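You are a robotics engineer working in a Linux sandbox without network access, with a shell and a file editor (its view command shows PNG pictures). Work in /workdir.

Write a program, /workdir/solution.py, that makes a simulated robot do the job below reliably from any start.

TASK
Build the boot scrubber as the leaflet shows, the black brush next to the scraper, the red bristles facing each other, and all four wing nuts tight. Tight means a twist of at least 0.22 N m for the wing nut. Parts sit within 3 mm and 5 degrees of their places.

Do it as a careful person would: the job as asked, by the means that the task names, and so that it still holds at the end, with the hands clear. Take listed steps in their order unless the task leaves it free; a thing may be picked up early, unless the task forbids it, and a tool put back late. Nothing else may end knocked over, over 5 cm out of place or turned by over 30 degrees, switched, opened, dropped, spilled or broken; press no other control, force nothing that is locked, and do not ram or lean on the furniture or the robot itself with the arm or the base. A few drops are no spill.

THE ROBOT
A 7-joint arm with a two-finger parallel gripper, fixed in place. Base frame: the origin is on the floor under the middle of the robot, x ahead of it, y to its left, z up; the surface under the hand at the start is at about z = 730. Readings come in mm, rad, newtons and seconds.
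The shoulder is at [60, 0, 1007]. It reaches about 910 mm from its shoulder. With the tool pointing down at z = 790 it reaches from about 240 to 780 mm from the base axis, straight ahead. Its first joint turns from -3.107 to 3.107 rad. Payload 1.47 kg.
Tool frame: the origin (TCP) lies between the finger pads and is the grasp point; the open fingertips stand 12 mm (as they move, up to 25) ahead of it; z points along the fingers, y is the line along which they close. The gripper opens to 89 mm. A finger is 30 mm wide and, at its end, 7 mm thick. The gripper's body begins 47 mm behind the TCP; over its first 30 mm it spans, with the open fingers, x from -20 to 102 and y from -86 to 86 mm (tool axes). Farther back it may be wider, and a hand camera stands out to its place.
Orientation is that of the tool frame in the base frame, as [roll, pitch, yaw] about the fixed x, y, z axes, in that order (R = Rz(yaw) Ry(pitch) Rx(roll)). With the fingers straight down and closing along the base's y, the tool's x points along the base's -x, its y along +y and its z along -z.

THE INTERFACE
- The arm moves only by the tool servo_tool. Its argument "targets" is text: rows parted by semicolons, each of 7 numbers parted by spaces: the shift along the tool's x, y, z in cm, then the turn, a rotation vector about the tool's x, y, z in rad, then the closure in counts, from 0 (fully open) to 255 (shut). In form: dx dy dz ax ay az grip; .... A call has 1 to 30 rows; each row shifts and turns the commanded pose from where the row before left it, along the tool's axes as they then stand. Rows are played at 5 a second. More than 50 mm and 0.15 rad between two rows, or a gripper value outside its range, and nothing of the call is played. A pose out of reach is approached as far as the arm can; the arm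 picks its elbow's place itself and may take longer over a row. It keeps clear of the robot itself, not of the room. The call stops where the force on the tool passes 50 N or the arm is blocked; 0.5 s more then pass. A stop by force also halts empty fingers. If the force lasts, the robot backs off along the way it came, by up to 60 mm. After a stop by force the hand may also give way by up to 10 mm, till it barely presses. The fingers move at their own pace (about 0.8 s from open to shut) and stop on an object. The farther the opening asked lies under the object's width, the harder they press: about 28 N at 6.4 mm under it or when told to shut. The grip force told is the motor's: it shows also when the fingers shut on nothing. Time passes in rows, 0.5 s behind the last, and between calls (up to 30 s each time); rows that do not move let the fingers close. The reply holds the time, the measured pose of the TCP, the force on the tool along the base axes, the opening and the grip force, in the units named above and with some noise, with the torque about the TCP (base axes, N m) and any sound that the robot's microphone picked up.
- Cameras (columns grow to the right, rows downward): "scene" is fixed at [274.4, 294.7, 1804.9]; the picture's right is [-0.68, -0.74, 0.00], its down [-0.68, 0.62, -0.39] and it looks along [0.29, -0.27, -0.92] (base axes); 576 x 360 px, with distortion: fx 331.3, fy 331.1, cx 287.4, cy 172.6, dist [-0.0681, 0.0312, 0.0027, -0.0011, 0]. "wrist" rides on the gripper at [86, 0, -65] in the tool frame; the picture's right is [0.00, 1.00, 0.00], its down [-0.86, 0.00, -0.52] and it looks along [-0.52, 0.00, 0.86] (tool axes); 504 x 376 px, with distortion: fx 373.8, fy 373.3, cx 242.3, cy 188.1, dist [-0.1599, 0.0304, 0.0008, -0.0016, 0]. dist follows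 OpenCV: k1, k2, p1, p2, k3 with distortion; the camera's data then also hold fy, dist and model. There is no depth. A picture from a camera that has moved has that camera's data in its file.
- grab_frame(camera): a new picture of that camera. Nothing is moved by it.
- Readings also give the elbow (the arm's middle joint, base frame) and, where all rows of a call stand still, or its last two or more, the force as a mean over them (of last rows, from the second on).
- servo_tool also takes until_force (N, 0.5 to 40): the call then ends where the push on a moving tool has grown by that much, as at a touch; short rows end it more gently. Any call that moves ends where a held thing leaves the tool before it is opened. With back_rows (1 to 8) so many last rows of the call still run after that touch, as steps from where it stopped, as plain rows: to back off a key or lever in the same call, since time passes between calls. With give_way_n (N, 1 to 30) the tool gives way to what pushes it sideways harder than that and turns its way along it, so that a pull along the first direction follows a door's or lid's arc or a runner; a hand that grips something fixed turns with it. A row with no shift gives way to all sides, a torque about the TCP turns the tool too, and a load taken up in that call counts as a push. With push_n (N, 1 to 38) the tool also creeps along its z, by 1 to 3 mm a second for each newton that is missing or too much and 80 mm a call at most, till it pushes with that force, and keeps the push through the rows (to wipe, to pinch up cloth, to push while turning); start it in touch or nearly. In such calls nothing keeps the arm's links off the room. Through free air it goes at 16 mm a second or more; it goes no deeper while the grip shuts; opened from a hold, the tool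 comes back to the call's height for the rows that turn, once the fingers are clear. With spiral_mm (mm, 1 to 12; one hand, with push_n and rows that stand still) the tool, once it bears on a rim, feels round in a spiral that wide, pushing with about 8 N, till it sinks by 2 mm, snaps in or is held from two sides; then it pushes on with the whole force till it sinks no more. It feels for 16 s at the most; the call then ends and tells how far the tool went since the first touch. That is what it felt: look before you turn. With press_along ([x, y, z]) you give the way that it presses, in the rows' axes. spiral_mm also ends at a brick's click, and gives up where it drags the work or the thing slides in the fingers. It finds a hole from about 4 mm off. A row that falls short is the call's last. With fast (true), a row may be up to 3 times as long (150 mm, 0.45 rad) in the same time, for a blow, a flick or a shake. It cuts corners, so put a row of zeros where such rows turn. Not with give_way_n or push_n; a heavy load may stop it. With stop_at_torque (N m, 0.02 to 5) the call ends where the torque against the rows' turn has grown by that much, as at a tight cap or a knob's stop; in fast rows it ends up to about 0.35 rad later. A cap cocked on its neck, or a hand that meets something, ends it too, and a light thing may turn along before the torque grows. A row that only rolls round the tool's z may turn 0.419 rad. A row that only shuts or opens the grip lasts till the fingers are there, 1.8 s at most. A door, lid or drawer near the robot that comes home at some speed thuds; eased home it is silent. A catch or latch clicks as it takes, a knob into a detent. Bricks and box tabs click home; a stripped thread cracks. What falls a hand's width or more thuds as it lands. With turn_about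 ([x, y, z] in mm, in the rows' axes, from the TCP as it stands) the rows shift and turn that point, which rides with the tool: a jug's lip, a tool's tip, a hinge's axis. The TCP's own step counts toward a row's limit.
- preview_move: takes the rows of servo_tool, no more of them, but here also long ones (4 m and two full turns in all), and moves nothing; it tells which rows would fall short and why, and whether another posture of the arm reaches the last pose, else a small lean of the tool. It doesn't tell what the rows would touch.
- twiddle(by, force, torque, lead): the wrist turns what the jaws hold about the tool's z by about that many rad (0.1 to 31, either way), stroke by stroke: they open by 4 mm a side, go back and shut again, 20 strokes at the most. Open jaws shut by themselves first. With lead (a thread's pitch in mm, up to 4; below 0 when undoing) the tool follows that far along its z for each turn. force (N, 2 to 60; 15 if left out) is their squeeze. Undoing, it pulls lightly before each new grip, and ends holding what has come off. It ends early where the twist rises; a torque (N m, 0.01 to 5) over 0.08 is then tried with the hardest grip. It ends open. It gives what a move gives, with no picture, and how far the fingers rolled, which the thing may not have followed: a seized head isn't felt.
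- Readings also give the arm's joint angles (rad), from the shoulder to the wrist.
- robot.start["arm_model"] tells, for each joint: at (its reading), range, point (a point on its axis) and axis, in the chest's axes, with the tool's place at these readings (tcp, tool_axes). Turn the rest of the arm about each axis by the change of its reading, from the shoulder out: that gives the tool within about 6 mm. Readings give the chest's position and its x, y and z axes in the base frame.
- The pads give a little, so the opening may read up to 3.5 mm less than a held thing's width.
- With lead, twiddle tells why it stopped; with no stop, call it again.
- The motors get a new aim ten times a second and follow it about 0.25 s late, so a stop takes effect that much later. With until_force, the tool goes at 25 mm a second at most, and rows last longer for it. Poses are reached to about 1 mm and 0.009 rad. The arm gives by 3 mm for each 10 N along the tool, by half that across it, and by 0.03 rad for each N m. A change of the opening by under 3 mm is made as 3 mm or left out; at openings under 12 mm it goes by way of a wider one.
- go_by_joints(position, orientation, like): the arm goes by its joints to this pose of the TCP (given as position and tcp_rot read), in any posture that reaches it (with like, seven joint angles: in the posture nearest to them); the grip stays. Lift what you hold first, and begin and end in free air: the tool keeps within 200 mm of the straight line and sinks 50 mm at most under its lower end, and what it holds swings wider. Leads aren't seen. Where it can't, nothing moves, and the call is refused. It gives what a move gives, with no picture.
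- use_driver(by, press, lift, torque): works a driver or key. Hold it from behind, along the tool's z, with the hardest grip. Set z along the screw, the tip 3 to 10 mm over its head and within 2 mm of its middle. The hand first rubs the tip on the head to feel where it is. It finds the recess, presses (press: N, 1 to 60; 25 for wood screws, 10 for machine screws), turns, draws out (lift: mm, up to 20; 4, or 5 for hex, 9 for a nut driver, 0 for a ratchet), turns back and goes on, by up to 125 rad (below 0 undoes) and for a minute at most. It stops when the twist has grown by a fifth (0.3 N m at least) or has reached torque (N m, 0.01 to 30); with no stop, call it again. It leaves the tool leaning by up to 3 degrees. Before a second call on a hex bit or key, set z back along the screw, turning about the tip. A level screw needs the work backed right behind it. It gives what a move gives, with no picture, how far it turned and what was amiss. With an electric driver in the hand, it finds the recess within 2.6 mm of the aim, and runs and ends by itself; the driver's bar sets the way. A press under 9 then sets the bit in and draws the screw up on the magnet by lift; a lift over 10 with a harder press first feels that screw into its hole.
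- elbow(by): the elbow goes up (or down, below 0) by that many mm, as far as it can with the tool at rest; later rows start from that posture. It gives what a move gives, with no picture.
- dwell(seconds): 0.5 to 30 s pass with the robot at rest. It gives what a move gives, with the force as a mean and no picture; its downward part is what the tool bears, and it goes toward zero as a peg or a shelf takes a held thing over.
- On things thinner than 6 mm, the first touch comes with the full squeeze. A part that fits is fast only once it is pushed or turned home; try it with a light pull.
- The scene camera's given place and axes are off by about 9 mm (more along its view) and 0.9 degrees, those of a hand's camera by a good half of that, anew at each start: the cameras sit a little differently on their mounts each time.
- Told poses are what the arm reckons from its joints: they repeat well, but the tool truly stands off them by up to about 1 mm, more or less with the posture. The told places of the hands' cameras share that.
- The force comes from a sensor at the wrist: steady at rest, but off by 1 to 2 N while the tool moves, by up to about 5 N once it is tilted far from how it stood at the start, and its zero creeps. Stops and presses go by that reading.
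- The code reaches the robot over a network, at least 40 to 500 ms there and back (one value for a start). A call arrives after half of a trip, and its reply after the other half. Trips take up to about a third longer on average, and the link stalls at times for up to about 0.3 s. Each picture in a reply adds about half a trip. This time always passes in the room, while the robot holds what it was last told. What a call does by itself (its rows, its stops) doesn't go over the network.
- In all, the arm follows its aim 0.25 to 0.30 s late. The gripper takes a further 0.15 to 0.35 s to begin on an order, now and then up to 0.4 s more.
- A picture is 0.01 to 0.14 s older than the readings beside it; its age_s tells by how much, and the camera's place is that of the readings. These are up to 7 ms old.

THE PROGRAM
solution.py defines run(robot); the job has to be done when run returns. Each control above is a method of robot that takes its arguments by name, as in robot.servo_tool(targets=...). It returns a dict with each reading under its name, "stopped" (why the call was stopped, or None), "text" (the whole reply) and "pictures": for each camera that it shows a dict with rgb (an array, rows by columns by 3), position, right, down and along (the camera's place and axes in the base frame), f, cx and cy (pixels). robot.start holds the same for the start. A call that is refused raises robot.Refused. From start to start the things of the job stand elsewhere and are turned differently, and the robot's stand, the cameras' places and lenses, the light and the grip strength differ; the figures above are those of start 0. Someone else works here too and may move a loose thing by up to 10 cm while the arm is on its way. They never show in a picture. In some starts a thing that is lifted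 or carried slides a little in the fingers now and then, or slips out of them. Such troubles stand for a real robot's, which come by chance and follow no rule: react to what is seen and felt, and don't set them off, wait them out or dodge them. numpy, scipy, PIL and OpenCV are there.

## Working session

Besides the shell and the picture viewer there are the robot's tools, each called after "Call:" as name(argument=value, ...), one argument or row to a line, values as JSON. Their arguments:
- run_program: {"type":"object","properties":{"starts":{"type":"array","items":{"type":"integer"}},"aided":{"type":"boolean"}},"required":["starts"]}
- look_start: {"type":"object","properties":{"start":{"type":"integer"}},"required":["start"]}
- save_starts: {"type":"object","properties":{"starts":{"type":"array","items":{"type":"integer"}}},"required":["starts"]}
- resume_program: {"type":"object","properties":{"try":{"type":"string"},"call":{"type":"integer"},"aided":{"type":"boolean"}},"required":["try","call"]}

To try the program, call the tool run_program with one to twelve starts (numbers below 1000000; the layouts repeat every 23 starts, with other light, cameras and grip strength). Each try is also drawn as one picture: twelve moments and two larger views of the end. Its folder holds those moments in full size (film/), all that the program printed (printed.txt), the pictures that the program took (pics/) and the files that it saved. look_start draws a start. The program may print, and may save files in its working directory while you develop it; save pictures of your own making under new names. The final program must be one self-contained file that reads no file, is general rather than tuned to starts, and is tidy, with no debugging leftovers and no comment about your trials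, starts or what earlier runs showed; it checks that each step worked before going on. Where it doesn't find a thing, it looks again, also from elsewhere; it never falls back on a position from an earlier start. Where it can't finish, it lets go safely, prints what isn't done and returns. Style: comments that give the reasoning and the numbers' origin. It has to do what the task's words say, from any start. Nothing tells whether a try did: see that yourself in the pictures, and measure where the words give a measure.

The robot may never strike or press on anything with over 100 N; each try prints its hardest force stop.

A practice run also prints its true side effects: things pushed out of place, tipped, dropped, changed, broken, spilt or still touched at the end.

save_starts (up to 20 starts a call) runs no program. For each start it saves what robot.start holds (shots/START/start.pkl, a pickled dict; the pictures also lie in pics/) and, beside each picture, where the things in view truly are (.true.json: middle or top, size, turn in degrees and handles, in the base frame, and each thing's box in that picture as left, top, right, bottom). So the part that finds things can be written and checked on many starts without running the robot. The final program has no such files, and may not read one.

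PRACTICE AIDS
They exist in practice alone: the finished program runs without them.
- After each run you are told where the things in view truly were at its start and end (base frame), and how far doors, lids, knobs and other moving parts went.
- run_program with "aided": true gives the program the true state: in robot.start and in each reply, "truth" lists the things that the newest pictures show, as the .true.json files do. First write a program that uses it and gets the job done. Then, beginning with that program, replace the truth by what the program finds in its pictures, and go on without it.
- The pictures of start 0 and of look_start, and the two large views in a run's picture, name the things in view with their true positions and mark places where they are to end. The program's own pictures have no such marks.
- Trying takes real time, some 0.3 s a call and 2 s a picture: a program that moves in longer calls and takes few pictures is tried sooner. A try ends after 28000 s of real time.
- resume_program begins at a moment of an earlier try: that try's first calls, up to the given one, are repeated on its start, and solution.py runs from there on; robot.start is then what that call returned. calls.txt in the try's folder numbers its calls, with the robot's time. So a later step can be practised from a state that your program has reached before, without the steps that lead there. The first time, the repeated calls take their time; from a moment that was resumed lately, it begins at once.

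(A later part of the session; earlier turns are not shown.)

```bash
cd /workdir; cat dev/p4_*.py
```

```text
# ----------------------------------------------------------------------------------------
# Finding things
# ----------------------------------------------------------------------------------------
CELL = 2.0    # mm a cell, in the maps that are searched from above
FLAT, LOOSE = np.array([10, 10, 0.3, 0.2, 0.2, 10]), np.array([10, 10, 6, 12, 12, 15])
GRIPPED = np.array([0.6, 0.15, 0.25, 0.15, 0.3, 0.15])    # in the tool's axes: the pads leave little free
ROUGH_PLATE_HEIGHT = 748.0    # the table is at about 730, the board is 11 thick and the plate stands 7 high
# A true fit's contrast is mostly 0.7 to 1, a false one's under 0.6; what was found once is believed more readily.
CONVINCING, STILL_THERE = 0.68, 0.5
FARTHEST = 970.0    # mm from the robot's axis; what lies beyond cannot be touched even at its near end
COMPASS = np.array([X, -X, Y, -Y])


def colour_balance(view):
    """Channel gains that give the board, the largest warm surface in view, its usual colour."""
    colours = view.raw[::4, ::4].reshape(-1, 3) + 1
    colours = colours[colours.mean(1) > 0.6 * np.median(colours)]
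    warmth = colours[:, 0] / colours[:, 1]
    warm = colours[warmth > np.mean(np.percentile(warmth, (10, 80)))]
    return np.array([150, 122, 89]) / np.median(warm, 0)


def uncovered(view, bodies, margin=5):
    """A mask of the pixels that none of the bodies covers."""
    mask = np.ones(view.raw.shape[:2], np.uint8)
    for solid, T in bodies:
        points = carry(T, np.vstack([solid.corners, solid.points[::4]]))
        points = points[(points - view.eye) @ view.camera[:3, 2] > 15]
        if len(points):
            cv2.fillConvexPoly(mask, cv2.convexHull(view.project(points).clip(-3000, 3000).astype(np.int32)), 0)
    return cv2.erode(mask, np.ones((2 * margin + 1,) * 2)).astype(np.float32)


def evidence(view, material, mask, points):
    """The material's score at points in space, and whether they can be seen at all."""
    pixels = view.project(points)
    ahead = (points - view.eye) @ view.camera[:3, 2] > 20
    return view.sample(view.score[material], pixels), view.sample(mask, pixels) * view.within(pixels) * ahead


def patches(view, material, mask, size, frame, bounds, cell=CELL, least=0.3):
    """Strength and pose (best first) of the rectangles of a material that show in the plane z = 0 of `frame`."""
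    xs, ys = (np.arange(low, high, cell) for low, high in bounds)
    if min(len(xs), len(ys)) < 10:
        return []
    grid = np.stack(np.meshgrid(xs, ys, [0.0]), -1)[:, :, 0]
    score, seen = (np.float32(a) for a in evidence(view, material, mask, carry(frame, grid)))
    if (score * seen).sum() * cell ** 2 < 0.3 * size[0] * size[1]:
        return []
    if material == "brass":
        score = cv2.morphologyEx(score, cv2.MORPH_CLOSE, np.ones((5, 5)))    # fills a nut's bore
    if size[1] < 10:
        score = cv2.dilate(score, np.ones((3, 3)))    # an edge is hardly wider than a cell
    half = int((np.hypot(*size) / 2 + 8) / cell) + 1
    u, v = np.meshgrid(*[np.arange(-half, half + 1) * cell] * 2)
    best, best_yaw = np.full(score.shape, -1.0), np.zeros(score.shape)
    for yaw in np.arange(0, 180, 30 if size[0] < 50 else 5 if size[1] > 10 else 3):
        c, s = np.cos(np.radians(yaw)), np.sin(np.radians(yaw))
        out = np.maximum(abs(u * c + v * s) - size[0] / 2, abs(v * c - u * s) - size[1] / 2)
        inside, around = np.float32(out <= 0), np.float32((out > 4) & (out < 8 + cell))
        response = (cv2.filter2D((score + np.minimum(score, 1) - 1) * seen, -1, inside / inside.sum(), borderType=cv2.BORDER_CONSTANT)
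                    - cv2.filter2D(score * seen, -1, around / around.sum(), borderType=cv2.BORDER_CONSTANT))
        best_yaw[response > best] = yaw
        best = np.maximum(best, response)
    found = []
    while best.max() > least and len(found) < 8:
        peak = np.unravel_index(best.argmax(), best.shape)
        place = pose(grid[peak]) @ turn(Z, best_yaw[peak])
        found.append((best[peak], frame @ place))
        local = abs(carry(inverse(place), grid))
        best[(local[..., 0] < 0.8 * size[0]) & (local[..., 1] < max(size[1], 14))] = -1
    return found


class Scene:
    """What is known of the base and the parts."""

    def __init__(self, base):
        self.base, self.board = base, placed(turn(Z, heading(base)), base[:3, 3])
        self.parts, self.last_seen = [], {}

    def ground(self, points):
        """The height of the table, the board, the plate or a built-in sole brush under each point."""
        board = self.board @ shift(np.mean(BOARD_X)), (np.ptp(BOARD_X) / 2, BOARD_Y[1]), BOARD_TOP
        height = TABLE_TOP
        for T, half_size, top in [board, (self.base, (115, 118), 0)] + [(part.T, (60, 20), BRISTLE_TOP) for part in self.soles()]:
            height = np.where((abs(carry(inverse(T), points)[..., :2]) < half_size).all(-1), top, height)
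        return self.board[2, 3] + height

    def soles(self):
        return [part for part in self.parts if part.built_in and part.kind in (BROWN, BLACK)]

    def loose(self, kind):
        return [part for part in self.parts if part.kind.proper is kind and not part.built_in]

    def slack_nuts(self):
        return [part for part in self.parts if part.kind is NUT and part.built_in and not part.tight]

    def missing(self, kind):
        return kind.count - sum(part.kind.proper is kind.proper for part in self.parts)

    def standing(self, but=None):
        return ([(solid, self.base) for solid in BASE_POSTS] + [(solid, self.board) for solid in BOARD_POSTS]
                + [body for part in self.parts if part is not but for body in part.bodies])

    def blockers(self, kind, T, views, but=None):
        """For each view, what may hide a part of this kind near pose T."""
        return [in_the_way(view, carry(T, kind.middle), kind.radius + 15,
                           self.standing(but) + finger_bodies(view.tool, view.opening)) for view in views]

    def mask(self, view, colour, but=None):
        """The pixels in which to look for a colour: not those of known parts, save for sole brushes that it may lie on."""
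        open_to_view = [but] + [part for part in self.soles() if part.kind.colour != colour]
        others = [body for part in self.parts if part not in open_to_view for body in part.bodies]
        return uncovered(view, others + finger_bodies(view.tool, view.opening))

    def silhouette_guesses(self, kind, spot, views, but):
        """The poses of a small part whose shadows best cover its colour near `spot`, in all views."""
        cell, side, slack = 1.5, 30, 9
        steps = (np.arange(side + 2 * slack) - slack - side // 2 + 0.5) * cell
        turned = np.array([rest[:3, :3] for rest in kind.rests])
        total, sights = 0, []
        for view in views:
            sight = unit(spot - view.eye)
            across = unit(np.cross(sight, X))
            axes = np.array([across, np.cross(sight, across)])
            plane = spot + steps[:, None, None] * axes[0] + steps[None, :, None] * axes[1]
            score, seen = evidence(view, kind.colour, self.mask(view, kind.colour, but), plane)
            low, high = np.percentile(score * seen, (30, 97))
            votes = np.clip(2 * (score - low) / max(high - low, 0.7) - 1, -1, 1) * seen
            windows = np.lib.stride_tricks.sliding_window_view(np.float32(votes), (side, side))
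            index = ((axes @ turned) @ kind.filling.T / cell + side // 2).astype(int).clip(0, side - 1)
            shadows = np.zeros((len(turned), side * side), np.float32)
            np.put_along_axis(shadows, index[:, 0] * side + index[:, 1], 1, 1)
            gain = shadows @ windows.reshape(-1, side * side).T
            total = total + gain.max(1)
            if seen.mean() > 0.4:
                sights.append((axes, (np.array(np.divmod(gain.argmax(1), 2 * slack + 1)).T - slack) * cell))
        guesses = []
        for k in {0, *np.argsort(-total)[:8 if kind is NUT else 3]}:    # upright is always worth a try
            # It lies on each line of sight, and (with a fifth of the weight) touches the ground.
            height = self.ground(spot) - ((kind.corners - kind.middle) @ turned[k][2]).min() - spot[2]
            offset = np.linalg.lstsq(np.vstack([axes for axes, _ in sights] + [0.2 * Z]),
                                     np.concatenate([found[k] for _, found in sights] + [[0.2 * height]]), rcond=None)[0]
            guesses.append(pose(spot + offset, turned[k]) @ pose(-kind.middle))
        return guesses

    def settled(self, kind, T, lever):
        """The pose in which a long part lies lowest across a step, with its weight acting `lever` off its middle."""
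        (x0, y0, _), (x1, y1, _) = kind.solids[0].corners[[0, -1]]
        underside = np.array([(x, y, 0) for x in np.linspace(x0, x1, 25) for y in np.linspace(y0, y1, 40)])
        for _ in range(4):
            points, middle = carry(T, underside), carry(T, kind.solids[0].middle)
            rise, dx, dy = linprog([1, *lever[:2]], -np.c_[np.ones(len(points)), (points - middle)[:, :2]],
                                   points[:, 2] - self.ground(points), bounds=[(None, None), (-0.3, 0.3), (-0.3, 0.3)]).x
            T = pose(middle + rise * Z, rotation_of((dy, -dx, 0))) @ pose(-middle) @ T
        return T

    def resting_poses(self, kind, T):
        """The ways in which a part seen near pose T can truly rest: level, or leaning on the board's edge."""
        axis = T[:3, 2]
        if kind is NUT and axis[2] < 0.96:
            return []
        level = unit(axis * (1, 1, 0)) if kind is TUBE and abs(axis[2]) < 0.7 else Z * np.sign(axis[2])
        T = pose(carry(T, kind.middle), rotation_of(swing(axis, level)) @ T[:3, :3]) @ pose(-kind.middle)
        corners, middle = carry(T, kind.corners), carry(T, kind.middle)
        supports = {STRIP: [SUPPORT_TOP], FLAT_SCRAPER: [BRISTLE_TOP]}.get(kind, [])
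        floors = {*self.ground(middle + 6 * COMPASS), *(self.board[2, 3] + z for z in supports)}
        poses = [shift(z=floor - corners[:, 2].min()) @ T for floor in floors]
        if not kind.small and kind is not SCRAPER and np.ptp(self.ground(corners)) > 0:
            for leaning in [self.settled(kind, poses[0], 5 * way) for way in COMPASS]:
                if all(np.abs(leaning - other)[2, :3].max() > 0.03 for other in poses):
                    poses.append(leaning)
        return poses

    def clearance(self, kind, T):
        """How far a pose floats over the ground; below 0 if it is sunk into it."""
        corners = carry(T, kind.corners)
        return (corners[:, 2] - np.min([self.ground(corners + 2 * way) for way in COMPASS], 0)).min()

    def grounded(self, kind, T, eye):
        """One view hardly tells distance: the pose slid along the line of sight till it touches the ground."""
        sight = unit(carry(T, kind.middle) - eye)
        for _ in range(3):
            T = pose(-sight * self.clearance(kind, T) / sight[2]) @ T
        return T

    def best_fit(self, kind, guesses, views, but=None):
        """The pose that explains the views best, and its contrast. A true resting pose counts as the likelier."""
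        blockers = self.blockers(kind, guesses[0], views, but)

        def rated(T, spread, reaches):
            T = fit(kind.features, T, views, blockers, spread, pose(carry(T, kind.features[0].solids[0].middle)), reaches)
            value, length = contrast(kind.features, T, views, blockers)
            return value * min(1, length / kind.ample), T

        def best(ratings):
            return sorted(ratings, key=lambda rating: -rating[0])

        if kind.small:
            rough = best(rated(T, LOOSE if kind is NUT else FLAT, (4, 2)) for T in guesses)
            free = best(rated(T, LOOSE, (2, 1, 0.6)) for _, T in rough[:3 if kind is NUT else 1])[0]
            landed = self.grounded(kind, free[1], views[0].eye)
            resting = best(rated(T, FLAT, (3, 1.5, 0.6)) for T in self.resting_poses(kind, landed) or [landed])[0]
            enough = free[0] - 0.04 if self.clearance(kind, free[1]) > -1.5 else 0
        else:
            # Stray bristles can draw a wide search off a guess that was good, so a narrow one is made as well.
            resting = best(rated(T, FLAT, reaches) for T in guesses for reaches in ((10, 5, 2), (2, 1)))[0]
            for _ in range(3):    # where it leans, its place and its lean depend on each other
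                poses = self.resting_poses(kind, resting[1])
                resting = best(rated(T, FLAT, reaches) for T in poses for reaches in ((6, 3, 1.5, 0.6), (1.5, 0.6)))[0]
                if len(poses) == 1:
                    break
            free = rated(resting[1], LOOSE, (10, 6, 4, 2, 1))
            enough = min(free[0] - 0.12, 0.6)
        value, T = resting if resting[0] >= enough else free
        return T, value

    def over_base(self, T, view):
        """What may hide the plate's outline if the base is at pose T."""
        built = [(solid, T @ inverse(self.base) @ part.T) for part in self.parts if part.built_in for solid in part.kind.solids]
        return built + view.load + finger_bodies(view.tool, view.opening)

    def base_has_moved(self, view):
        value, length = contrast([PLATE_OUTLINE], self.base, [view], [self.over_base(self.base, view)])
        return length > 50 and value < 0.3    # 5 mm off its place it scores under 0.1

    def follow_base(self, views):
        """The base stands loose on the board. If it has been shifted, what is built in has gone with it."""
        def rated(T):
            blockers = [self.over_base(T, view) for view in views]
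            T = fit([PLATE_OUTLINE], T, views, blockers, FLAT * (2, 2, 0.1, 0.1, 0.1, 1), T, (20, 10, 5, 2, 1, 0.6))
            return contrast([PLATE_OUTLINE], T, views, blockers)[0], T

        others = [placed(T, (*T[:2, 3], self.base[2, 3])) for T in plates_in(views[0], heading(self.base))[:2]]
        value, T = max(map(rated, [self.base] + others), key=lambda rating: rating[0])
        self.base_rating = value, step_between(self.base, T)  #DEV
        if value > STILL_THERE and np.linalg.norm(carry(T, PLATE.corners) - carry(self.base, PLATE.corners), axis=1).max() > 1:
            for part in self.parts:
                part.T = T @ inverse(self.base) @ part.T if part.built_in else part.T
            self.base = T

    def follow_nut(self, nut, views):
        """Measure how high on its stud a nut is, and how it is turned. False if it is not there."""
        blockers = self.blockers(NUT, nut.T, views, nut)
        guesses = [pose((*nut.T[:2, 3], self.base[2, 3] + z)) @ turn(Z, yaw)
                   for z in np.linspace(NUT_SEAT, THREAD_START, 4) for yaw in range(0, 180, 15)]
        guesses.sort(key=lambda T: -contrast(NUT.features, T, views, blockers)[0])
        fits = [fit(NUT.features, T, views, blockers, np.array([0.3, 0.3, 3, 0.2, 0.2, 15]), T, (3, 1.5, 0.6)) for T in guesses[:4]]
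        value, T = max(((contrast(NUT.features[:1], T, views, blockers)[0], T) for T in fits), key=lambda rating: rating[0])
        nut.T, nut.value = placed(turn(Z, heading(T)), (*nut.T[:2, 3], max(T[2, 3], self.base[2, 3] + NUT_SEAT))), value
        return value > STILL_THERE

    def confirm(self, part, views):
        """Measure a known part anew; False if it is no longer there."""
        kind = part.kind
        guesses = self.silhouette_guesses(kind, part.middle, views, part) if kind.small else []
        T, value = self.best_fit(kind, guesses + [part.T], views, part)
        ways_up = [other for other in KINDS if other.proper is kind.proper]
        if len(ways_up) > 1 and (kind.proper in self.last_seen or kind is not kind.proper or part.tries > 1):    # it may have fallen over
            spot = carry(T @ inverse(kind.rests[0]), (0, 0, 0))
            foot = placed(turn(Z, heading(T)), (*spot[:2], self.ground(spot)))
            fits = [(other, *self.best_fit(other, [foot @ rest for rest in other.rests], views, part)) for other in ways_up]
            log('     ways up', round(value, 2), [round(f[2], 2) for f in fits])  #DEV
            kind, T, value = max([(kind, T, value)] + fits, key=lambda fit: fit[2] + 0.05 * (fit[0] is kind.proper))
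        # It may have been moved between the pictures, so the last one must not speak against it.
        newest, length = contrast(kind.features, T, views[-1:], self.blockers(kind, T, views[-1:], part))
        part.value = np.round([value, newest], 2).tolist()  #DEV
        if value < STILL_THERE or newest < 0.25 and length > 0.6 * kind.ample:
            return False
        part.kind, part.T = kind, T
        return True

    def showing(self, point, views, but=None):
        """The (at most three) nearest of the views that show a point."""
        clear = [view for view in views if view.within(view.project(point), 12) and not hidden(
            view, point[None], in_the_way(view, point, 0, self.standing(but) + finger_bodies(view.tool, view.opening)), 0.95)]
        return sorted(clear, key=lambda view: np.linalg.norm(view.eye - point))[:3]

    def forget_what_has_gone(self, views):
        for part in [part for part in self.parts if not part.built_in]:
            kind, seen_in = part.kind, self.showing(part.middle, views, part)
            value, length = contrast(kind.features, part.T, seen_in, self.blockers(kind, part.T, seen_in, part))
            if length > 0.85 * kind.ample and value < STILL_THERE and not self.confirm(part, seen_in):
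                self.forget(part)

    def forget(self, part):
        self.parts.remove(part)
        self.last_seen[part.kind.proper] = part.middle

    def seeds(self, kind, view):
        """Where the view has patches of the kind's colour, with their strengths."""
        length, width, height = kind.patch
        frame = self.board @ shift(z=BOARD_TOP + height - (5 if kind.small else 0))
        seen = carry(inverse(frame), view.at_height(view.size * np.array([(0, 0), (1, 0), (0, 1), (1, 1)]), frame[2, 3]))
        bounds = np.clip([seen.min(0)[:2], seen.max(0)[:2]], (-380, 40 - HALF_BENCH), (260, HALF_BENCH - 40)).T
        found = patches(view, kind.colour, self.mask(view, kind.colour), (length, width), frame, bounds)
        for _, seed in found:
            seed[:3, 3] = view.at_height(view.project(seed[:3, 3]), self.ground(seed[:3, 3]) + height)[0]
        return [(strength, seed, view) for strength, seed in found]

    def search(self, views, least=CONVINCING):
        """Add the parts that the views show and that are not known yet."""
        for kind in filter(self.missing, KINDS):
            for _, seed, view in sorted((s for view in views for s in self.seeds(kind, view)), key=lambda s: -s[0])[:24]:
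                spot = seed[:3, 3]
                if not self.missing(kind) or self.occupied(spot) or np.hypot(*spot[:2]) > FARTHEST:
                    continue
                seen_in = self.showing(spot, views) or [view]
                guesses = (self.silhouette_guesses(kind, spot, seen_in, None) if kind.small else
                           [seed @ shift(z=-kind.patch[2]) @ rest for rest in kind.rests])
                T, value = self.best_fit(kind, guesses, seen_in)
                if value > least and not self.occupied(carry(T, kind.middle)):
                    self.parts.append(Part(kind, T))
                    self.parts[-1].value = value  #DEV

    def occupied(self, point):
        bodies = [(*body, 0 if part in self.soles() else 5) for part in self.parts for body in part.bodies]
        return any(solid.gap(carry(inverse(T), [point]))[0] < margin for solid, T, margin in bodies + [(LEAFLET, self.board, 5)])


def plates_in(view, yaw=0):
    """Where the green plate may be, best first. It is nearly square, so of its four turns the nearest to `yaw` is given."""
    frame = shift(z=ROUGH_PLATE_HEIGHT)
    seen = view.at_height(view.size * np.array([(0, 0), (1, 0), (0, 1), (1, 1)]), ROUGH_PLATE_HEIGHT)[:, :2]
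    found = patches(view, "green", uncovered(view, finger_bodies(view.tool, view.opening)), (234, 234), frame,
                    np.array([seen.min(0), seen.max(0)]).T, cell=4.0, least=0.4)
    return [placed(turn(Z, yaw + (heading(T) - yaw + 45) % 90 - 45), T[:3, 3]) for _, T in found]


def calibrate(views, base):
    """The camera's place on the gripper and the base's pose, from the outlines of the fingers and the plate."""
    spread = np.r_[5, 5, 5, np.radians([1, 1, 1]), 15, 15, 8, np.radians([0.1, 0.1, 5])]
    step = np.zeros(12)

    def base_for(x):
        for view in views:
            view.mount = nudged(STATED_MOUNT, x[:6])
        return nudged(base, x[6:])

    for reach in (12, 8, 4, 2, 1, 0.6, 0.6):
        T = base_for(step)
        plates = [Edges(view, PLATE_OUTLINE, T, finger_bodies(view.tool, view.opening), 1.5 * reach) for view in views]
        fingers = [(Edges(view, FINGER_FRONTS[side], frame, finger_bodies(view.tool, view.opening)[1 - side::2], reach), frame)
                   for view in views for side, frame in enumerate(finger_frames(view.tool, view.opening))]

        def misfit(x):
            moved = base_for(x)
            return np.concatenate([0.6 * e.misfit(moved) for e in plates] + [e.misfit(frame) for e, frame in fingers])

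        step = robust_steps(misfit, step, spread)
    base = base_for(step)
    return views[0].mount, base


def pose_in_hand(kind, held, view):
    """A held part's pose in the tool frame, measured anew; None if it is not as expected, and no slide explains that."""
    fingers, pads = [finger_bodies(view.tool, view.opening)], shift(z=fingertip(view.opening) - 5)
    down = view.tool[:3, :3].T @ -Z * (1, 0, 1)
    expected = contrast(kind.features_in_hand[:1], view.tool @ held, [view], fingers)[1]
    view.rating = expected,  #DEV
    if expected < 12:    # too little of it shows to tell anything
        return held

    def rated(slide, pitch):
        guess = view.tool @ pose(slide * down) @ pads @ turn(Y, pitch) @ inverse(pads) @ held
        spread = GRIPPED * (2.5 if kind in (SIDE, STRIP) else 1, 1, 3 if slide else 1, 1, 10 if pitch else 1, 1)
        T = fit(kind.features_in_hand, guess, [view], fingers, spread, view.tool @ pads, (3, 2, 1, 0.6))
        value, length = contrast(kind.features_in_hand[:1], T, [view], fingers)
        return value * min(1, length / (0.7 * expected)) - 0.06 * bool(slide) - 0.005 * slide, inverse(view.tool) @ T

    # Its weight may draw it down the pads, and may pivot it on them; the simplest explanation that fits is taken.
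    for pitches, least in (((0,), STILL_THERE), ((-6, 6, -15, 15), CONVINCING)):
        value, T = max((rated(slide, pitch) for slide in (0, 2.5, 5, 7.5, 10) for pitch in pitches), key=lambda rating: rating[0])
        view.rating += value,  #DEV
        if value > least:
            return T
    return None
```

```bash
cd /workdir; cat dev/p5_*.py
```

```text
# ----------------------------------------------------------------------------------------
# The arm
# ----------------------------------------------------------------------------------------
STRETCH = 639.0    # shoulder to wrist; the elbow is straight, and locks, at about 645
MOST_FOLDED = 2.75    # rad at the elbow with the fingers pointing outward; beyond it the wrist nears the arm's own foot
FULLY_OPEN = 89.0
STILL = np.zeros(6)


class Trouble(Exception):
    """A step did not work, and has to be begun anew."""


class GiveUp(Exception):
    """The job cannot be finished."""


def pointing(yaw, tilt=0.0):
    """Fingers down with the camera towards `yaw`, then tilted so that the camera rises."""
    return turn(Z, yaw) @ turn(Y, -tilt) @ turn(X, 180)


def rolling(angle):
    """Steps that roll the hand about its axis; a row may roll by 0.419 rad."""
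    count = int(abs(angle) / 0.41) + 1
    return [np.r_[0, 0, 0, 0, 0, angle / count]] * count


class Kinematics:
    def __init__(self, start):
        model, chest = start["arm_model"], pose(start["chest position"], np.array(start["chest axes"]).T)
        self.home, self.limits = np.array(model["at"]), np.array(model["range"])
        self.points, self.axes = carry(chest, model["point"]), unit(np.array(model["axis"]) @ chest[:3, :3].T)
        self.tool = chest @ pose(model["tcp"], rotation_of(vector_of(np.array(model["tool_axes"]).T)))
        self.shoulder = self.points[1]
        wrist = carry(inverse(self.tool), self.points[5])
        self.hand_length, self.wrist_offset = -wrist[2], np.hypot(*wrist[:2])

    def forward(self, joints):
        """The tool's pose, and a point on each joint's axis with its direction."""
        T, points, axes = np.eye(4), [], []
        for point, axis, angle in zip(self.points, self.axes, joints - self.home):
            points.append(T[:3, :3] @ point + T[:3, 3])
            axes.append(T[:3, :3] @ axis)
            R = rotation_of(axis * angle)
            T = T @ pose(point - R @ point, R)
        return T @ self.tool, np.array(points), np.array(axes)

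    def stretch(self, T):
        """An estimate of the distance from shoulder to wrist, which lies beside the tool's axis."""
        flange = carry(inverse(T), self.shoulder) + self.hand_length * Z
        return np.hypot(np.hypot(*flange[:2]) - self.wrist_offset, flange[2])

    def drawn_in(self, T):
        """The pose moved level towards the robot, as far as the reach needs."""
        inward = pose(2 * unit((self.shoulder - T[:3, 3]) * (1, 1, 0)))
        while self.stretch(T) > STRETCH - 9 and T[0, 3] > 300:
            T = inward @ T
        return T

    def solve(self, T, near=None, spare=0.0):
        """Joint angles for a pose with the elbow up, or None if it is not in reach with so many mm to spare."""
        if self.stretch(T) > STRETCH - spare + 5:
            return None
        wrist = carry(T, -self.hand_length * Z) - self.shoulder
        azimuth = np.arctan2(wrist[1], wrist[0])
        roll = azimuth - np.arctan2(T[0, 1], -T[1, 1])
        joints = np.array([azimuth, 0.4, 0, 1.5, 0, 1, roll] if near is None else near, float)
        for _ in range(40):
            reached, points, axes = self.forward(joints)
            error = np.r_[(T[:3, 3] - reached[:3, 3]) / 300, vector_of(T[:3, :3] @ reached[:3, :3].T)]
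            J = np.vstack([np.cross(axes, reached[:3, 3] - points).T / 300, axes.T, 0.03 * np.eye(7)[2]])
            step = np.linalg.solve(J.T @ J + 1e-4 * np.eye(7), J.T @ np.r_[error, -0.03 * joints[2]])
            if np.linalg.norm(step) < 2e-3:
                break
            joints += step * min(1, 0.4 / abs(step).max())
        if near is None:
            joints[6] = (joints[6] + np.pi) % (2 * np.pi) - np.pi
        margin = 0.08 + spare / 60
        inside = (joints > self.limits[:, 0] + margin).all() and (joints < self.limits[:, 1] - margin).all()
        stretched = np.linalg.norm(points[5] - self.shoulder) > STRETCH - spare or joints[3] < 0.5
        cramped = joints[3] > MOST_FOLDED - spare / 60 and T[:3, 2] @ unit(wrist * (1, 1, 0)) > 0.1
        return joints if inside and not stretched and not cramped and np.linalg.norm(error) < 2e-3 else None


class Arm:
    """The robot's controls, in terms of the tool poses that go with the hand camera's pictures."""

    def __init__(self, robot):
        self.robot, self.kinematics = robot, Kinematics(robot.start)
        self.mount, self.balance = STATED_MOUNT, np.ones(3)
        # The readings stand off those poses by a millimetre or two, which every picture measures.
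        self.offsets, self.closure = [np.zeros(3)], 0
        self.take(robot.start)
        # The commanded pose, and whether it had to be guessed from the reading since the last move by the joints.
        self.aim, self.adrift = self.reading, False

    def take(self, reply):
        self.reading = pose(reply["position"], Rotation.from_euler("xyz", reply["tcp_rot"]).as_matrix())
        self.joints, self.opening = np.array(reply["joint angles"]), reply["grip_width"]
        self.force, self.torque = np.array(reply["wrist_force"]), np.array(reply["wrist_torque"])
        self.squeeze, self.stopped = reply["gripper_force"], reply["stopped"]
        self.clock = reply["clock"]  #DEV

    @property
    def offset(self):
        return pose(np.mean(self.offsets[-6:], 0))

    @property
    def tool(self):
        return self.offset @ self.reading

    @property
    def target(self):
        """The commanded pose; unlike the reading it is free of the joints' play."""
        return self.offset @ self.aim

    def picture(self):
        view = View(self.robot.grab_frame(camera="wrist")["pictures"]["wrist"], self.opening, self.mount, self.balance)
        self.offsets.append(view.tool[:3, 3] - self.reading[:3, 3])
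        keep(view)  #DEV
        return view

    def rows(self, steps, **options):
        """Play steps: shifts and turns (mm and rad, in the tool's axes), or openings. True if they ran to their end."""
        for first in range(0, len(steps), 30):
            path, rows = [self.aim], []
            for step in steps[first:first + 30]:
                if np.isscalar(step):
                    self.set_opening(step)
                    step = STILL
                path += [nudged(path[-1], step * share) for share in (0.25, 0.5, 0.75, 1)]
                rows.append(" ".join(f"{value:.5f}" for value in (*step[:3] / 10, *step[3:])) + f" {self.closure}")
            self.take(self.robot.servo_tool(targets="; ".join(rows), **options))
            if self.stopped:    # the commanded pose is then as far along the rows as the tool got
                self.aim = min(path, key=lambda T: np.linalg.norm(step_between(T, self.reading) * (1, 1, 1, 50, 50, 50)))
            else:
                self.aim = path[-1]
            if np.linalg.norm((self.aim - self.reading)[:3, 3]) > 2.5 and "push_n" not in options: log('     astray', (self.reading - self.aim)[:3, 3], self.force, len(rows), options, bool(self.stopped))  #DEV
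            if self.adrift or "push_n" in options or np.linalg.norm((self.aim - self.reading)[:3, 3]) > 18:
                self.aim, self.adrift = self.reading, True
            if self.stopped:
                return False
        return True

    def steps_to(self, goal, pace, eased=True):
        """A straight way from the commanded pose, at most `pace` mm and 0.14 rad a row."""
        start = self.target
        way, twist = goal[:3, 3] - start[:3, 3], step_between(start, goal)[3:]
        count = int(max(np.linalg.norm(way) / pace, np.linalg.norm(twist) / 0.14) * (1.6 if eased else 1)) + 1
        shares = np.linspace(0, 1, count + 1)
        if eased:
            shares = (1 - np.cos(np.pi * shares)) / 2
        path = [pose(start[:3, 3] + way * s, start[:3, :3] @ rotation_of(twist * s)) for s in shares]
        return [step_between(a, b) for a, b in zip(path, path[1:])]

    def move(self, goal, pace=45, **options):
        """Go straight to a pose where nothing should be in the way."""
        if not self.rows(self.steps_to(goal, pace, eased=not options), **options):
            raise Trouble(f"a move was stopped ({self.stopped})")

    def feel(self, goal, force, pace=1.0):
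        """Go straight towards a pose; True if a touch ended the move."""
        return not self.rows(self.steps_to(goal, pace, eased=False), until_force=force)

    def swing_to(self, goal, joints):
        """Go to a pose by the joints; False if the robot finds no way there."""
        asked = inverse(self.offset) @ goal
        try:
            self.take(self.robot.go_by_joints(position=asked[:3, 3].tolist(), like=joints.tolist(),
                                              orientation=Rotation.from_matrix(asked[:3, :3]).as_euler("xyz").tolist()))
        except self.robot.Refused:
            log('   swing refused', goal[:3, 3], attitude(goal), self.joints.round(2).tolist(), joints.round(2).tolist())  #DEV
            return False
        self.aim, self.adrift = self.reading if self.stopped else asked, bool(self.stopped)
        if self.stopped:
            raise Trouble(f"a move was stopped ({self.stopped})")
        return True

    def set_opening(self, millimetres):
        """The fingers take up this opening during the next move."""
        self.closure = int(np.clip(round((FULLY_OPEN - millimetres) / 0.349), 0, 255))

    def grip(self, millimetres):
        self.rows([millimetres])
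```

```bash
cd /workdir; cat dev/p6_*.py
```

```text
# ----------------------------------------------------------------------------------------
# Choosing grasps. The hand always comes and goes from above, so a map of heights tells
# whether there is room for it.
# ----------------------------------------------------------------------------------------
RELEASE = 9.0    # mm by which the fingers open to let go
SCOOP_OPENING = 34.0    # leaves the upper fingertip 6 mm or more over a flat scraper whose edge the lower one is under
SPARE = 4.0    # mm of reach that a plan leaves for later corrections
WRIST_RADIUS = 55.0
FINGER_POINTS = [np.vstack([PADS[s].points[::2], BLADES[s].points[::2], KNUCKLES[s].points, skin(LINKS[s], 5), skin(ELBOWS[s], 5)])
                 for s in (0, 1)]
BODY_POINTS = np.vstack([skin(solid, 11) for solid in GRIPPER_BODY])
PAD_FACE = np.array([(x, 0, z) for x in np.linspace(-15, 15, 31) for z in np.linspace(-40, 0, 41)])


def finger_points(tool, opening):
    return np.vstack([carry(frame, points) for frame, points in zip(finger_frames(tool, opening), FINGER_POINTS)])


class Relief:
    CORNER, SHAPE = np.array([150.0, -850.0]), (950, 1700)    # one cell a millimetre

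    def __init__(self, bodies, floor):
        self.heights, self.widened = np.full(self.SHAPE, floor, np.float32), {}
        for solid, T in bodies:
            corners = carry(T, solid.corners)[:, :2] - self.CORNER
            low, high = (np.clip(c, 0, self.SHAPE).astype(int) for c in (corners.min(0), corners.max(0) + 2))
            cells = np.stack(np.meshgrid(np.arange(low[0], high[0]), np.arange(low[1], high[1]), indexing="ij"), -1)
            planes = solid.planes @ inverse(T)
            slope = np.where(abs(planes[:, 2]) < 1e-6, 1e-6, planes[:, 2])
            z = -((cells + self.CORNER) @ planes[:, :2].T + planes[:, 3]) / slope
            top, bottom = z[..., slope > 0].min(-1), z[..., slope < 0].max(-1)
            patch = self.heights[low[0]:high[0], low[1]:high[1]]
            np.maximum(patch, np.where(top > bottom, top, floor), out=patch)

    def under(self, points, margin):
        """The greatest height within `margin` mm of each point."""
        if margin not in self.widened:
            shape = cv2.MORPH_ELLIPSE if margin < 10 else cv2.MORPH_RECT
            self.widened[margin] = cv2.dilate(self.heights, cv2.getStructuringElement(shape, (2 * margin + 1,) * 2))
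        i, j = np.clip(points[..., :2] - self.CORNER + 0.5, 0, np.array(self.SHAPE) - 1).astype(int).T
        return self.widened[margin][i, j].T

    def room(self, points, margin):
        return (points[:, 2] - self.under(points, margin)).min()

    def hand_room(self, tool, opening):
        """How far the hand could sink before its fingers touch, or its body comes within 5 mm of anything."""
        return min(self.room(finger_points(tool, opening), 2), self.room(carry(tool, BODY_POINTS), 6) - 5)


# A way to hold a part: the tool's pose, the part's width there, and the opening to arrive with. With a
# `grounded` one the fingertips feel for the ground to get enough of the part. A `rough` one may shift the
# part as it closes, and is only good for laying it elsewhere.
Grasp = namedtuple("Grasp", "tool width opening cost grounded rough", defaults=(False, False))
# A grasp, and where the part is taken with it: its place in the scrubber, or a spot to be put down at.
Plan = namedtuple("Plan", "grasp goal final")
# A part that can't be gripped where it is gets pushed along the ground: the tool's first pose, its way from
# there, and the pose in which that should leave the part.
Shove = namedtuple("Shove", "tool way result")


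def pinch(frame, yaw, tilt, width, low, high, roll=0, back=0):
    """The tool's pose that closes along the frame's y, with the pads centred on its heights from low to high."""
    hand = turn(X, roll) @ pointing(yaw, tilt)
    faces = np.vstack([carry(hand, PAD_FACE + s * (width / 2 + 8) * Y) for s in (-1, 1)])
    bottom = faces[:, 2].min()
    x = faces[faces[:, 2] - bottom <= high - low, 0].mean()
    y = np.tan(np.radians(roll)) * (bottom + (high - low) / 2)
    return frame @ shift(-x, y, low - bottom) @ hand @ shift(back, 0, -fingertip(width))


def lean_of(part):
    """Degrees from standing as it is built in; a tube may stand on either end."""
    lean = degrees_between(part.T[:3, 2], Z)
    return min(lean, 180 - lean) if part.kind is TUBE else lean


def stood_up(part):
    """The pose of a part after it has righted itself."""
    axis = part.T[:3, 2]
    return pose(part.middle, rotation_of(swing(axis, Z * np.sign(axis[2]))) @ part.T[:3, :3]) @ pose(-part.kind.middle)


def level_frame(point, across):
    return pose(point) @ turn(Z, np.degrees(np.arctan2(-across[0], across[1])))


def grasps_of_long_part(part, ground):
    # Middle and width across, the heights for the fingertips, the highest that the pads can press on, and
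    # the farthest grip from the middle.
    y, width, lows, high, farthest = {
        BROWN: (0, 40, (6, 11.5), 20, 54), BLACK: (0, 40, (6, 11.5), 20, 54), SCRAPER: (0, 4, (25, 32), 44, 18),
        SIDE: (13.5, 57, (12, 18), 31, 72), STRIP: (0, 28, (-3,), 3, 55), FLAT_SCRAPER: (-1.5, 44, (0,), 4, 18),
    # A fallen brush is held high, so that the lower finger stays off the ground when it is rolled back.
    }.get(part.kind, (0, np.ptp(part.kind.corners[:, 1]), (23,), 34, 36))
    thin = part.kind in (STRIP, FLAT_SCRAPER)
    grounded = part.kind is FLAT_SCRAPER or thin and part.T[2, 3] - ground < 5
    offsets = range(-farthest, farthest + 1, 11 if part.kind is STRIP else 18)
    steepest = 5 if thin else 50 if part.kind in (BROWN, BLACK, SIDE) else 30    # each 10 degrees add 35 mm to the reach
    for offset, yaw, tilt in itertools.product(offsets, (0, 180), range(-steepest, steepest + 1, 5)):
        frame = part.T @ shift(offset, y)
        cost = abs(tilt) + 2 * max(0, abs(tilt) - 30) + 0.4 * abs(offset) + 0.8 * max(0, abs(offset) - 36)
        for room, extra in ((18, 0), (10, 15)):
            for low in lows:
                yield Grasp(pinch(frame, yaw, tilt, width, 0 if grounded else low, high), width, width + room,
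                            cost + extra + 5 * (low - lows[0]), grounded)
            if part.kind is STRIP and not grounded:
                # Beside a built-in side brush there is only room for a hand that leans away from it.
                for roll in (-11, -8, -5, 5, 8, 11):
                    low = -3 - 0.45 * abs(roll) - 0.2 * abs(tilt)
                    yield Grasp(pinch(frame, yaw, tilt, width, low, 3 - low, roll), width, width + room,
                                cost + extra + 4 * abs(roll) + 2 * abs(tilt))
        if part.kind in (BROWN, BLACK) and lean_of(part) < 5 and tilt % 10 == 0 and abs(tilt) <= 40 and abs(offset) <= 36:
            # Beyond the reach of an upright hand, it leans sideways and takes the brush by its edges.
            for roll, (opening, extra) in itertools.product((-32, -26, -20, -14, -8, 8, 14, 20, 26, 32), ((70, 100), (58, 130))):
                yield Grasp(pinch(frame, yaw, tilt, 44, 2.5, 30, roll), 44, opening, extra + cost + 2 * abs(roll), rough=True)


def grasps_of_tube(part, ground):
    if lean_of(part) < 45:
        frame = part.T if part.T[2, 2] > 0 else part.T @ TUBE.twins[1]
        for yaw, tilt, room in itertools.product(range(0, 360, 15), (0, 10, 20), (18, 10)):
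            yield Grasp(pinch(frame @ turn(Z, yaw - heading(frame)), 0, tilt, 20, 20, 36), 20, 20 + room, tilt + 18 - room)
    else:
        axis = part.T[:3, 2]
        for way, tilt, room in itertools.product((-1, 1), (-25, -20, -15, 0, 20), (18, 10)):
            # The end towards the camera will be its top, and is held so that the fingers stay off the ground then.
            frame = level_frame(part.middle + 5 * way * axis, np.cross(Z, way * axis))
            yield Grasp(pinch(frame, 0, tilt, 20, -8, 2), 20, 20 + room, abs(tilt + 22) + 18 - room)
    yield from rough_grasps(part, ground)


def grasps_of_nut(part, ground):
    if lean_of(part) < 25:
        # Flat on both wings, just above the boss.
        for yaw, tilt in itertools.product((0, 180), (0, 3, -3, 6, -6, 9, -9)):
            yield Grasp(pinch(part.T, yaw, tilt, 3, 11.5, 20), 3, 18, 2 * abs(tilt))
    tips = carry(part.T, WING_TIPS)
    span = tips[1] - tips[0]
    if abs(span[2]) < 22 and lean_of(part) > 25:
        # From wing tip to wing tip. One of them lies on the ground, so the pads' whole edge has to.
        width, depth = np.hypot(*span[:2]) + 1, tips[:, 2].min() - tips[:, 2].mean() - 5
        for yaw, skew, back, room in itertools.product((0, 180), (0, -10, 10), (9, 0, -9), (12, 7)):
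            frame = level_frame(tips.mean(0), span) @ turn(Z, skew)
            yield Grasp(pinch(frame, yaw, 0, width, depth, 5, back=back), width, width + room,
                        30 + 2 * abs(skew) + 12 - room + (9 - back) / 2, grounded=True)
    yield from rough_grasps(part, ground)


def rough_grasps(part, ground):
    """Any level pinch that gets a small part out of a tight place."""
    points = carry(part.T, part.kind.filling + part.kind.middle)
    flattest = part.T[:3, 2] if abs(part.T[2, 2]) < 0.7 else part.T[:3, 0]
    bottom, top = max(points[:, 2].min(), ground) + 1.5, points[:, 2].max()
    for yaw, skew in itertools.product((0, 90, 180, 270), (0, -15, 15, -30, 30)):
        frame = level_frame(part.middle * (1, 1, 0), flattest) @ turn(Z, yaw + skew)
        x, y, z = carry(inverse(frame), points).T
        for back, low in itertools.product((0, -8, 8, -13, 13), np.arange(bottom, top - 5, 3.5)[:5]):
            beside, pressed = y[(abs(x - back) < 17) & (z > low - 2)], y[(abs(x - back) < 13) & (z > low + 2.5)]
            if len(pressed) > 0.2 * len(points) and np.ptp(pressed) > np.ptp(beside) - 3:
                width, middle = np.ptp(pressed) + 1, (pressed.min() + pressed.max()) / 2
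                tool = frame @ shift(back, middle, low + fingertip(width)) @ pointing(0)
                yield Grasp(tool, width, width + 12, 100 + abs(skew) + abs(back) + 3 * (low - bottom), rough=True)


class Planner:
    # How far a part may be let go above its seat: the rest of its way is guided.
    DROP = {BROWN: 5.5, BLACK: 5.5, SCRAPER: 3, TUBE: 16, SIDE: 6, STRIP: 9, NUT: 2}

    def __init__(self, scene, kinematics, part, tool, failed=()):
        """`tool` is where the hand is now, and `failed` are its poses in the grasps that came to nothing."""
        self.scene, self.kinematics, self.part, self.tool, self.failed = scene, kinematics, part, tool, failed
        self.floor = scene.board[2, 3] + TABLE_TOP
        self.bodies = (scene.standing(but=part) + [(solid, scene.base) for solid in BASE_FLATS]
                       + [(solid, scene.board) for solid in BOARD_FLATS])
        self.others, self.everything = Relief(self.bodies, self.floor), Relief(self.bodies + part.bodies, self.floor)

    def reachable(self, tool, spare=SPARE):
        """Whether the arm can take a pose, and rise from it: the last joint turns on the way, and may run out."""
        kinematics = self.kinematics
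        joints = kinematics.solve(tool, spare=spare)
        if joints is None or self.others.room(kinematics.forward(joints)[1][5:], 45) < WRIST_RADIUS:
            return False
        above = kinematics.drawn_in(shift(z=max(40, self.scene.base[2, 3] + 160 - tool[2, 3])) @ tool)
        return kinematics.solve(above, joints, spare / 2) is not None

    def grasps(self, rough):
        """The ways in which the hand can get at the part, cheapest first."""
        part, found = self.part, []
        source = {TUBE: grasps_of_tube, NUT: grasps_of_nut}.get(part.kind, grasps_of_long_part)
        for grasp in source(part, self.scene.ground(part.middle)):
            if grasp.rough and not rough and part.kind.small:
                break
            if grasp.rough != rough or self.kinematics.stretch(grasp.tool) > STRETCH - SPARE:
                continue
            room = min(self.everything.hand_room(grasp.tool, grasp.opening), self.others.hand_room(grasp.tool, grasp.width))
            if grasp.grounded and -6.5 < room < 1:
                grasp = grasp._replace(tool=shift(z=-room) @ grasp.tool)
                if not self.gets_enough(grasp):
                    continue
            elif room < 1:
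                continue
            else:
                grasp = grasp._replace(grounded=False)
            narrow = self.everything.room(finger_points(grasp.tool, grasp.opening), 5) < -2
            failures = sum(np.linalg.norm(step_between(T, grasp.tool) / (8, 8, 8, 0.15, 0.15, 0.15)) < 1 for T in self.failed)
            if failures < 2:
                found.append(grasp._replace(cost=grasp.cost + 25 * narrow + 20 * failures))
        found.sort(key=lambda grasp: grasp.cost + self.detour(grasp.tool))
        return list(itertools.islice((grasp for grasp in found if self.reachable(grasp.tool)), 40))

    def detour(self, tool):
        """Keeps the choice from flitting between grasps that are about as good as each other."""
        angle = np.degrees(np.linalg.norm(step_between(self.tool, tool)[3:]))
        return min(angle, 12) + angle / 30

    def gets_enough(self, grasp):
        """Whether the pads of a grounded grasp reach down to the edges that they are to press on."""
        held = inverse(grasp.tool) @ self.part.T
        along = inverse(held)[0, 3]
        edges = WING_TIPS if self.part.kind is NUT else [(along, s * grasp.width / 2, 0.8) for s in (-1, 1)]
        return carry(held, edges)[:, 2].max() < fingertip(grasp.width) + 0.7

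    def drop(self, tool, width):
        """How far above its seat a part has to be let go for the hand to have room."""
        return max(0, -min(self.others.hand_room(tool, width), self.others.hand_room(tool, width + RELEASE)))

    def can_build_in(self, held, width, goal, spare=SPARE):
        tool = goal @ inverse(held)
        if degrees_between(tool[:3, 2], -Z) > 35 or self.kinematics.stretch(tool) > STRETCH - spare:
            return False
        hover = shift(z=self.scene.base[2, 3] + ENTRY[self.part.kind] + 15 - goal[2, 3]) @ tool
        return (self.drop(tool, width) <= self.DROP[self.part.kind] + (SPARE - spare) / 2
                and self.reachable(tool, spare) and self.reachable(hover, spare))

    def ways_in(self, held, width, seats):
        """The poses at its seats which the part can be given when it is held so, handiest first."""
        kind = self.part.kind
        spins = [turn(Z, angle) for angle in range(0, 360, 15)] if kind.small else [AS_IS]
        goals = [seat @ spin @ twin for seat in seats for spin in spins for twin in kind.twins[:1 if kind is NUT else 2]]
        goals.sort(key=lambda goal: self.awkwardness(goal @ inverse(held)) + np.linalg.norm(goal[:3, 3] - self.part.middle) / 4)
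        return (goal for goal in goals if self.can_build_in(held, width, goal))

    def awkwardness(self, tool):
        """Degrees by which the camera is turned from pointing away from the robot."""
        return degrees_between(tool[:3, 0] * (1, 1, 0), (tool[:3, 3] - self.kinematics.shoulder) * (1, 1, 0))

    def free_spots(self):
        """A few level places with room all round, near the robot and within the board's width."""
        spots = carry(self.scene.board, [(x, y, 0) for x in range(-300, -120, 15) for y in range(-300, 301, 20)])
        spots[:, 2] = self.scene.ground(spots)
        reach = 40 if self.part.kind.small else int(self.part.kind.radius) + 12
        level = self.others.under(spots, reach) < spots[:, 2] + 1
        level &= np.all([self.scene.ground(spots + 0.8 * reach * way) == spots[:, 2] for way in COMPASS], 0)
        for kind in filter(self.scene.missing, self.scene.last_seen):    # what is lost from sight may still lie there
            level &= np.linalg.norm(spots - self.scene.last_seen[kind], axis=1) > reach + kind.radius
        handy, chosen = self.part.middle * (0, 0.7, 0) + 480 * X, []
        for spot in sorted(spots[level], key=lambda spot: np.linalg.norm((spot - handy)[:2])):
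            if all(np.linalg.norm(spot - other) > 15 + 10 * len(chosen) for other in chosen):    # ever farther apart
                chosen.append(spot)
        return chosen

    def unhandiness(self, goal, held, lean):
        """Degrees by which a way of putting the part down is off the one that suits the next grasp best."""
        if self.part.kind.small and lean > 45:    # the camera has to be on the side of its top for standing it up
            return self.awkwardness(goal @ turn(Y, -90))
        # A side brush only goes in one way round, so it is laid crosswise, to be taken from either end.
        return abs(self.awkwardness(goal @ inverse(held)) - 90 * (self.part.kind is SIDE))

    def ways_down(self, held, width, spots, leans):
        """Poses on the spots in which the held part can be put down, leaning by one of the given angles."""
        kind, current = self.part.kind, self.part.T
        up = -Z if kind is TUBE and (held[0, 2] < 0 if lean_of(self.part) > 45 else current[2, 2] < 0) else Z
        righting = swing(current[:3, :3] @ up, Z)
        if lean_of(self.part) > 150:    # on its head: over about the line of closing, so that the camera rises
            righting = np.linalg.norm(righting) * (current @ inverse(held))[:3, 1]
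        for lean, spot in itertools.product(leans, spots):
            if abs(lean - lean_of(self.part)) < 1 and np.linalg.norm((spot - self.part.middle)[:2]) < 45:
                continue    # that would change nothing
            rotation = pose(rotation=rotation_of(righting - unit(righting) * np.radians(lean)) @ current[:3, :3])
            if kind in FALLEN_BRUSHES:
                rotation = turn(X, -lean)
            goals = []
            for yaw in range(0, 360, 20):
                goal = turn(Z, yaw) @ rotation
                corners = carry(goal, kind.corners)
                goals.append(pose(spot - (*carry(goal, kind.middle)[:2], corners[:, 2].min())) @ goal)
            for goal in sorted(goals, key=lambda goal: self.unhandiness(goal, held, lean)):
                tool = goal @ inverse(held)
                if tool[2, 0] < -0.7:    # the camera would be under the fingers
                    return
                if self.drop(tool, width) < 1.5 and self.reachable(tool):
                    yield goal

    def ways_onto_brushes(self, held, width):
        """Poses for the flat scraper on the built-in brushes, its top edge beyond their ends and its weight 8 mm within."""
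        goals = [self.scene.base @ shift(np.mean(POCKETS_X[:2]), 0, BRISTLE_TOP) @ turn(Z, yaw) @ shift(y=47) for yaw in (0, 180)]
        for goal in sorted(goals, key=lambda goal: abs(goal[1, 3])):
            if self.reachable(goal @ inverse(held)) and self.scoop(goal):
                yield goal

    def scoop(self, lying):
        """The tool's poses for putting a finger under that edge and lifting it, and the scraper's pose after that."""
        flat, edge = lying @ FLAT_SCRAPER.proper_pose, (0, 2, 44)
        for lean, yaw in itertools.product((28, 32, 36, 40), (0, 180)):    # the flatter the finger, the less it slides off
            leaning = flat @ turn(X, lean)
            last = pinch(leaning, yaw, 0, 4, 26, 44)
            under = pose(carry(flat, edge) - carry(leaning, edge) - (SCOOP_OPENING / 2 - 6) * leaning[:3, 1]) @ last
            tools = [under @ shift(z=-25), under, last]
            if self.others.hand_room(under @ shift(z=-10), SCOOP_OPENING) > 6 and all(map(self.reachable, tools)):
                return tools, leaning
        return None

    def leans(self, rough):
        """The leans to put the part down at: the first ones leave it standing, the last only lay it elsewhere."""
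        lean = lean_of(self.part)
        if self.part.kind in FALLEN_BRUSHES:    # it topples onto its next face from about 40 degrees
            return [(52, 47)]
        if not self.part.kind.small or lean < 25:
            return [(0,), (lean,)]
        if lean > 150:
            return [(lean - 60, lean - 45, lean - 30)]
        if rough or self.part.kind is TUBE:
            return [(0, 5), (lean,)][rough:]
        # A nut stands up by itself from 45 degrees. From the tops of its wings, at 120, it goes by way of its side.
        return [(15, 20, 25), (30, 35), (min(lean, 90),)]

    def slid(self, contact, way):
        """The part's pose after a point of it has been pushed along a way, or None if that way is not free."""
        part, kind, ground = self.part, self.part.kind, self.scene.ground
        inner = np.vstack([solid.points for solid in kind.solids])
        inner -= 3 * np.sign(inner - kind.middle)
        floors = ground(carry(part.T, [kind.middle] if kind.small else kind.corners))
        T, contact = part.T, carry(inverse(part.T), contact)
        for _ in range(10):    # the friction under it acts at about half its radius; the fingers don't slide on it
            middle = carry(T, kind.middle)
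            lever = np.cross(Z, carry(T, contact) - middle) / (kind.radius / 2)
            drift = np.linalg.solve(np.eye(3) + np.outer(lever, lever), way / 10)
            T = pose(middle + drift, rotation_of(Z * (lever @ drift) / (kind.radius / 2))) @ pose(-middle) @ T
            if self.others.under(carry(T, inner), 0).max() > floors.max() + 1:
                return None
        if ground(carry(T, kind.middle) + min(kind.radius, 16) * COMPASS).min() < floors.min():    # it would tip off the board
            return None
        return T if kind.small else self.scene.settled(kind, T, np.zeros(2))

    def pushing(self, contact, way):
        """The tool's pose behind a point of the part, from which the tips of the shut fingers can push it along a way."""
        ahead, heights = unit(way), carry(self.part.T, self.part.kind.corners)[:, 2]
        # The fingertips lead: fingers that leaned over the part would tip it up. But from 45 degrees on they bear
        # down on a level sole brush enough to keep it upright, and so can rake it in from afar.
        rakes = (-45, -55, -65) if self.part.kind in (BROWN, BLACK) and lean_of(self.part) < 5 else ()
        for tilt, (half, sense) in itertools.product((*range(0, 46, 5), *rakes), ((0, 1), (180, -1))):
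            hand = pointing(np.degrees(np.arctan2(ahead[1], ahead[0])) + half, sense * tilt)
            tips = carry(hand, [(x, 0, fingertip(0)) for x in (-15, 15)])
            leading, lowest = tips[np.argmax(tips @ ahead)], tips[:, 2].min()
            hand = pose((contact - leading) * (1, 1, 0) - lowest * Z) @ hand
            for height in np.arange(heights.min() + 2, heights.max() - (leading[2] - lowest) - 4, 3):
                tools = (pose(height * Z - ahead * back) @ hand for back in range(0, 45, 3))
                tool = next((T for T in tools if self.everything.hand_room(T, 0) > 1), None)
                if tool is not None and self.kinematics.stretch(tool) < STRETCH:
                    path = [pose(ahead * s) @ tool for s in np.linspace(-4, np.linalg.norm(way) + 5, 10)]
                    if all(self.others.hand_room(T, 0) > 1 for T in path) and self.reachable(path[0]) and self.reachable(path[-1]):
                        return path[0]
        return None

    def shove(self):
        """The shortest shove that leaves the part where the hand can get at it. Pushed near an end, a long part swivels."""
        part, kind = self.part, self.part.kind
        start, everything = part.T, self.everything
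        if kind.small:
            pushes = [(part.middle, turn(Z, yaw)[:3, 0]) for yaw in range(0, 360, 45)]
        else:
            (_, low, _), (end, high, _) = kind.corners.min(0), kind.corners.max(0)
            contacts = [(x, y, yaw) for x in (end - 16, 16 - end, 0) for y, yaw in ((low, 90), (high, -90))]
            contacts += [(end, kind.middle[1], 180), (-end, kind.middle[1], 0)]
            pushes = [(carry(start, (x, y, kind.middle[2])), turn(Z, heading(start) + yaw)[:3, 0]) for x, y, yaw in contacts]
        best, least = None, np.inf
        for distance, (contact, ahead) in itertools.product((30, 45, 60, 80), pushes):
            result = self.slid(contact, distance * ahead)
            tool = None if result is None else self.pushing(contact, distance * ahead)
            if tool is None:
                continue
            part.T = result
            self.everything = Relief(self.bodies + part.bodies, self.floor)
            cost = min((grasp.cost for grasp in self.grasps(rough=False) or self.grasps(rough=True)), default=np.inf)
            part.T, self.everything = start, everything
            if cost < least:
                best, least = Shove(tool, (distance + 9) * ahead, result), cost
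            if least < 45:    # an easy grasp
                break
        return best

    def plan(self, seats):
        """Straight into a seat if that can be done, else by way of a free spot, else a shove; None if nothing helps."""
        grasps = self.grasps(rough=False)
        kind = self.part.kind
        # A sole brush that has missed its pocket sits askew in ways that hardly show, so it is laid on the level first.
        askew = kind in (BROWN, BLACK) and self.scene.ground(self.part.middle) >= self.scene.base[2, 3] - 1
        for grasp in grasps if lean_of(self.part) < 25 and kind is kind.proper and not askew else []:
            for goal in self.ways_in(inverse(grasp.tool) @ self.part.T, grasp.width, seats):
                return Plan(grasp, goal, True)
        if kind is FLAT_SCRAPER:
            goals = ((grasp, goal) for grasp in grasps for goal in self.ways_onto_brushes(inverse(grasp.tool) @ self.part.T, grasp.width))
            return next((Plan(grasp, goal, False) for grasp, goal in goals), None) or self.shove()
        spots = self.free_spots()
        for rough in (False, True):
            grasps = self.grasps(rough) if rough else grasps
            for leans, grasp in itertools.product(self.leans(rough), grasps[:8]):
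                for goal in self.ways_down(inverse(grasp.tool) @ self.part.T, grasp.width, spots, leans):
                    return Plan(grasp, goal, False)
        return None if kind is SCRAPER else self.shove()
```

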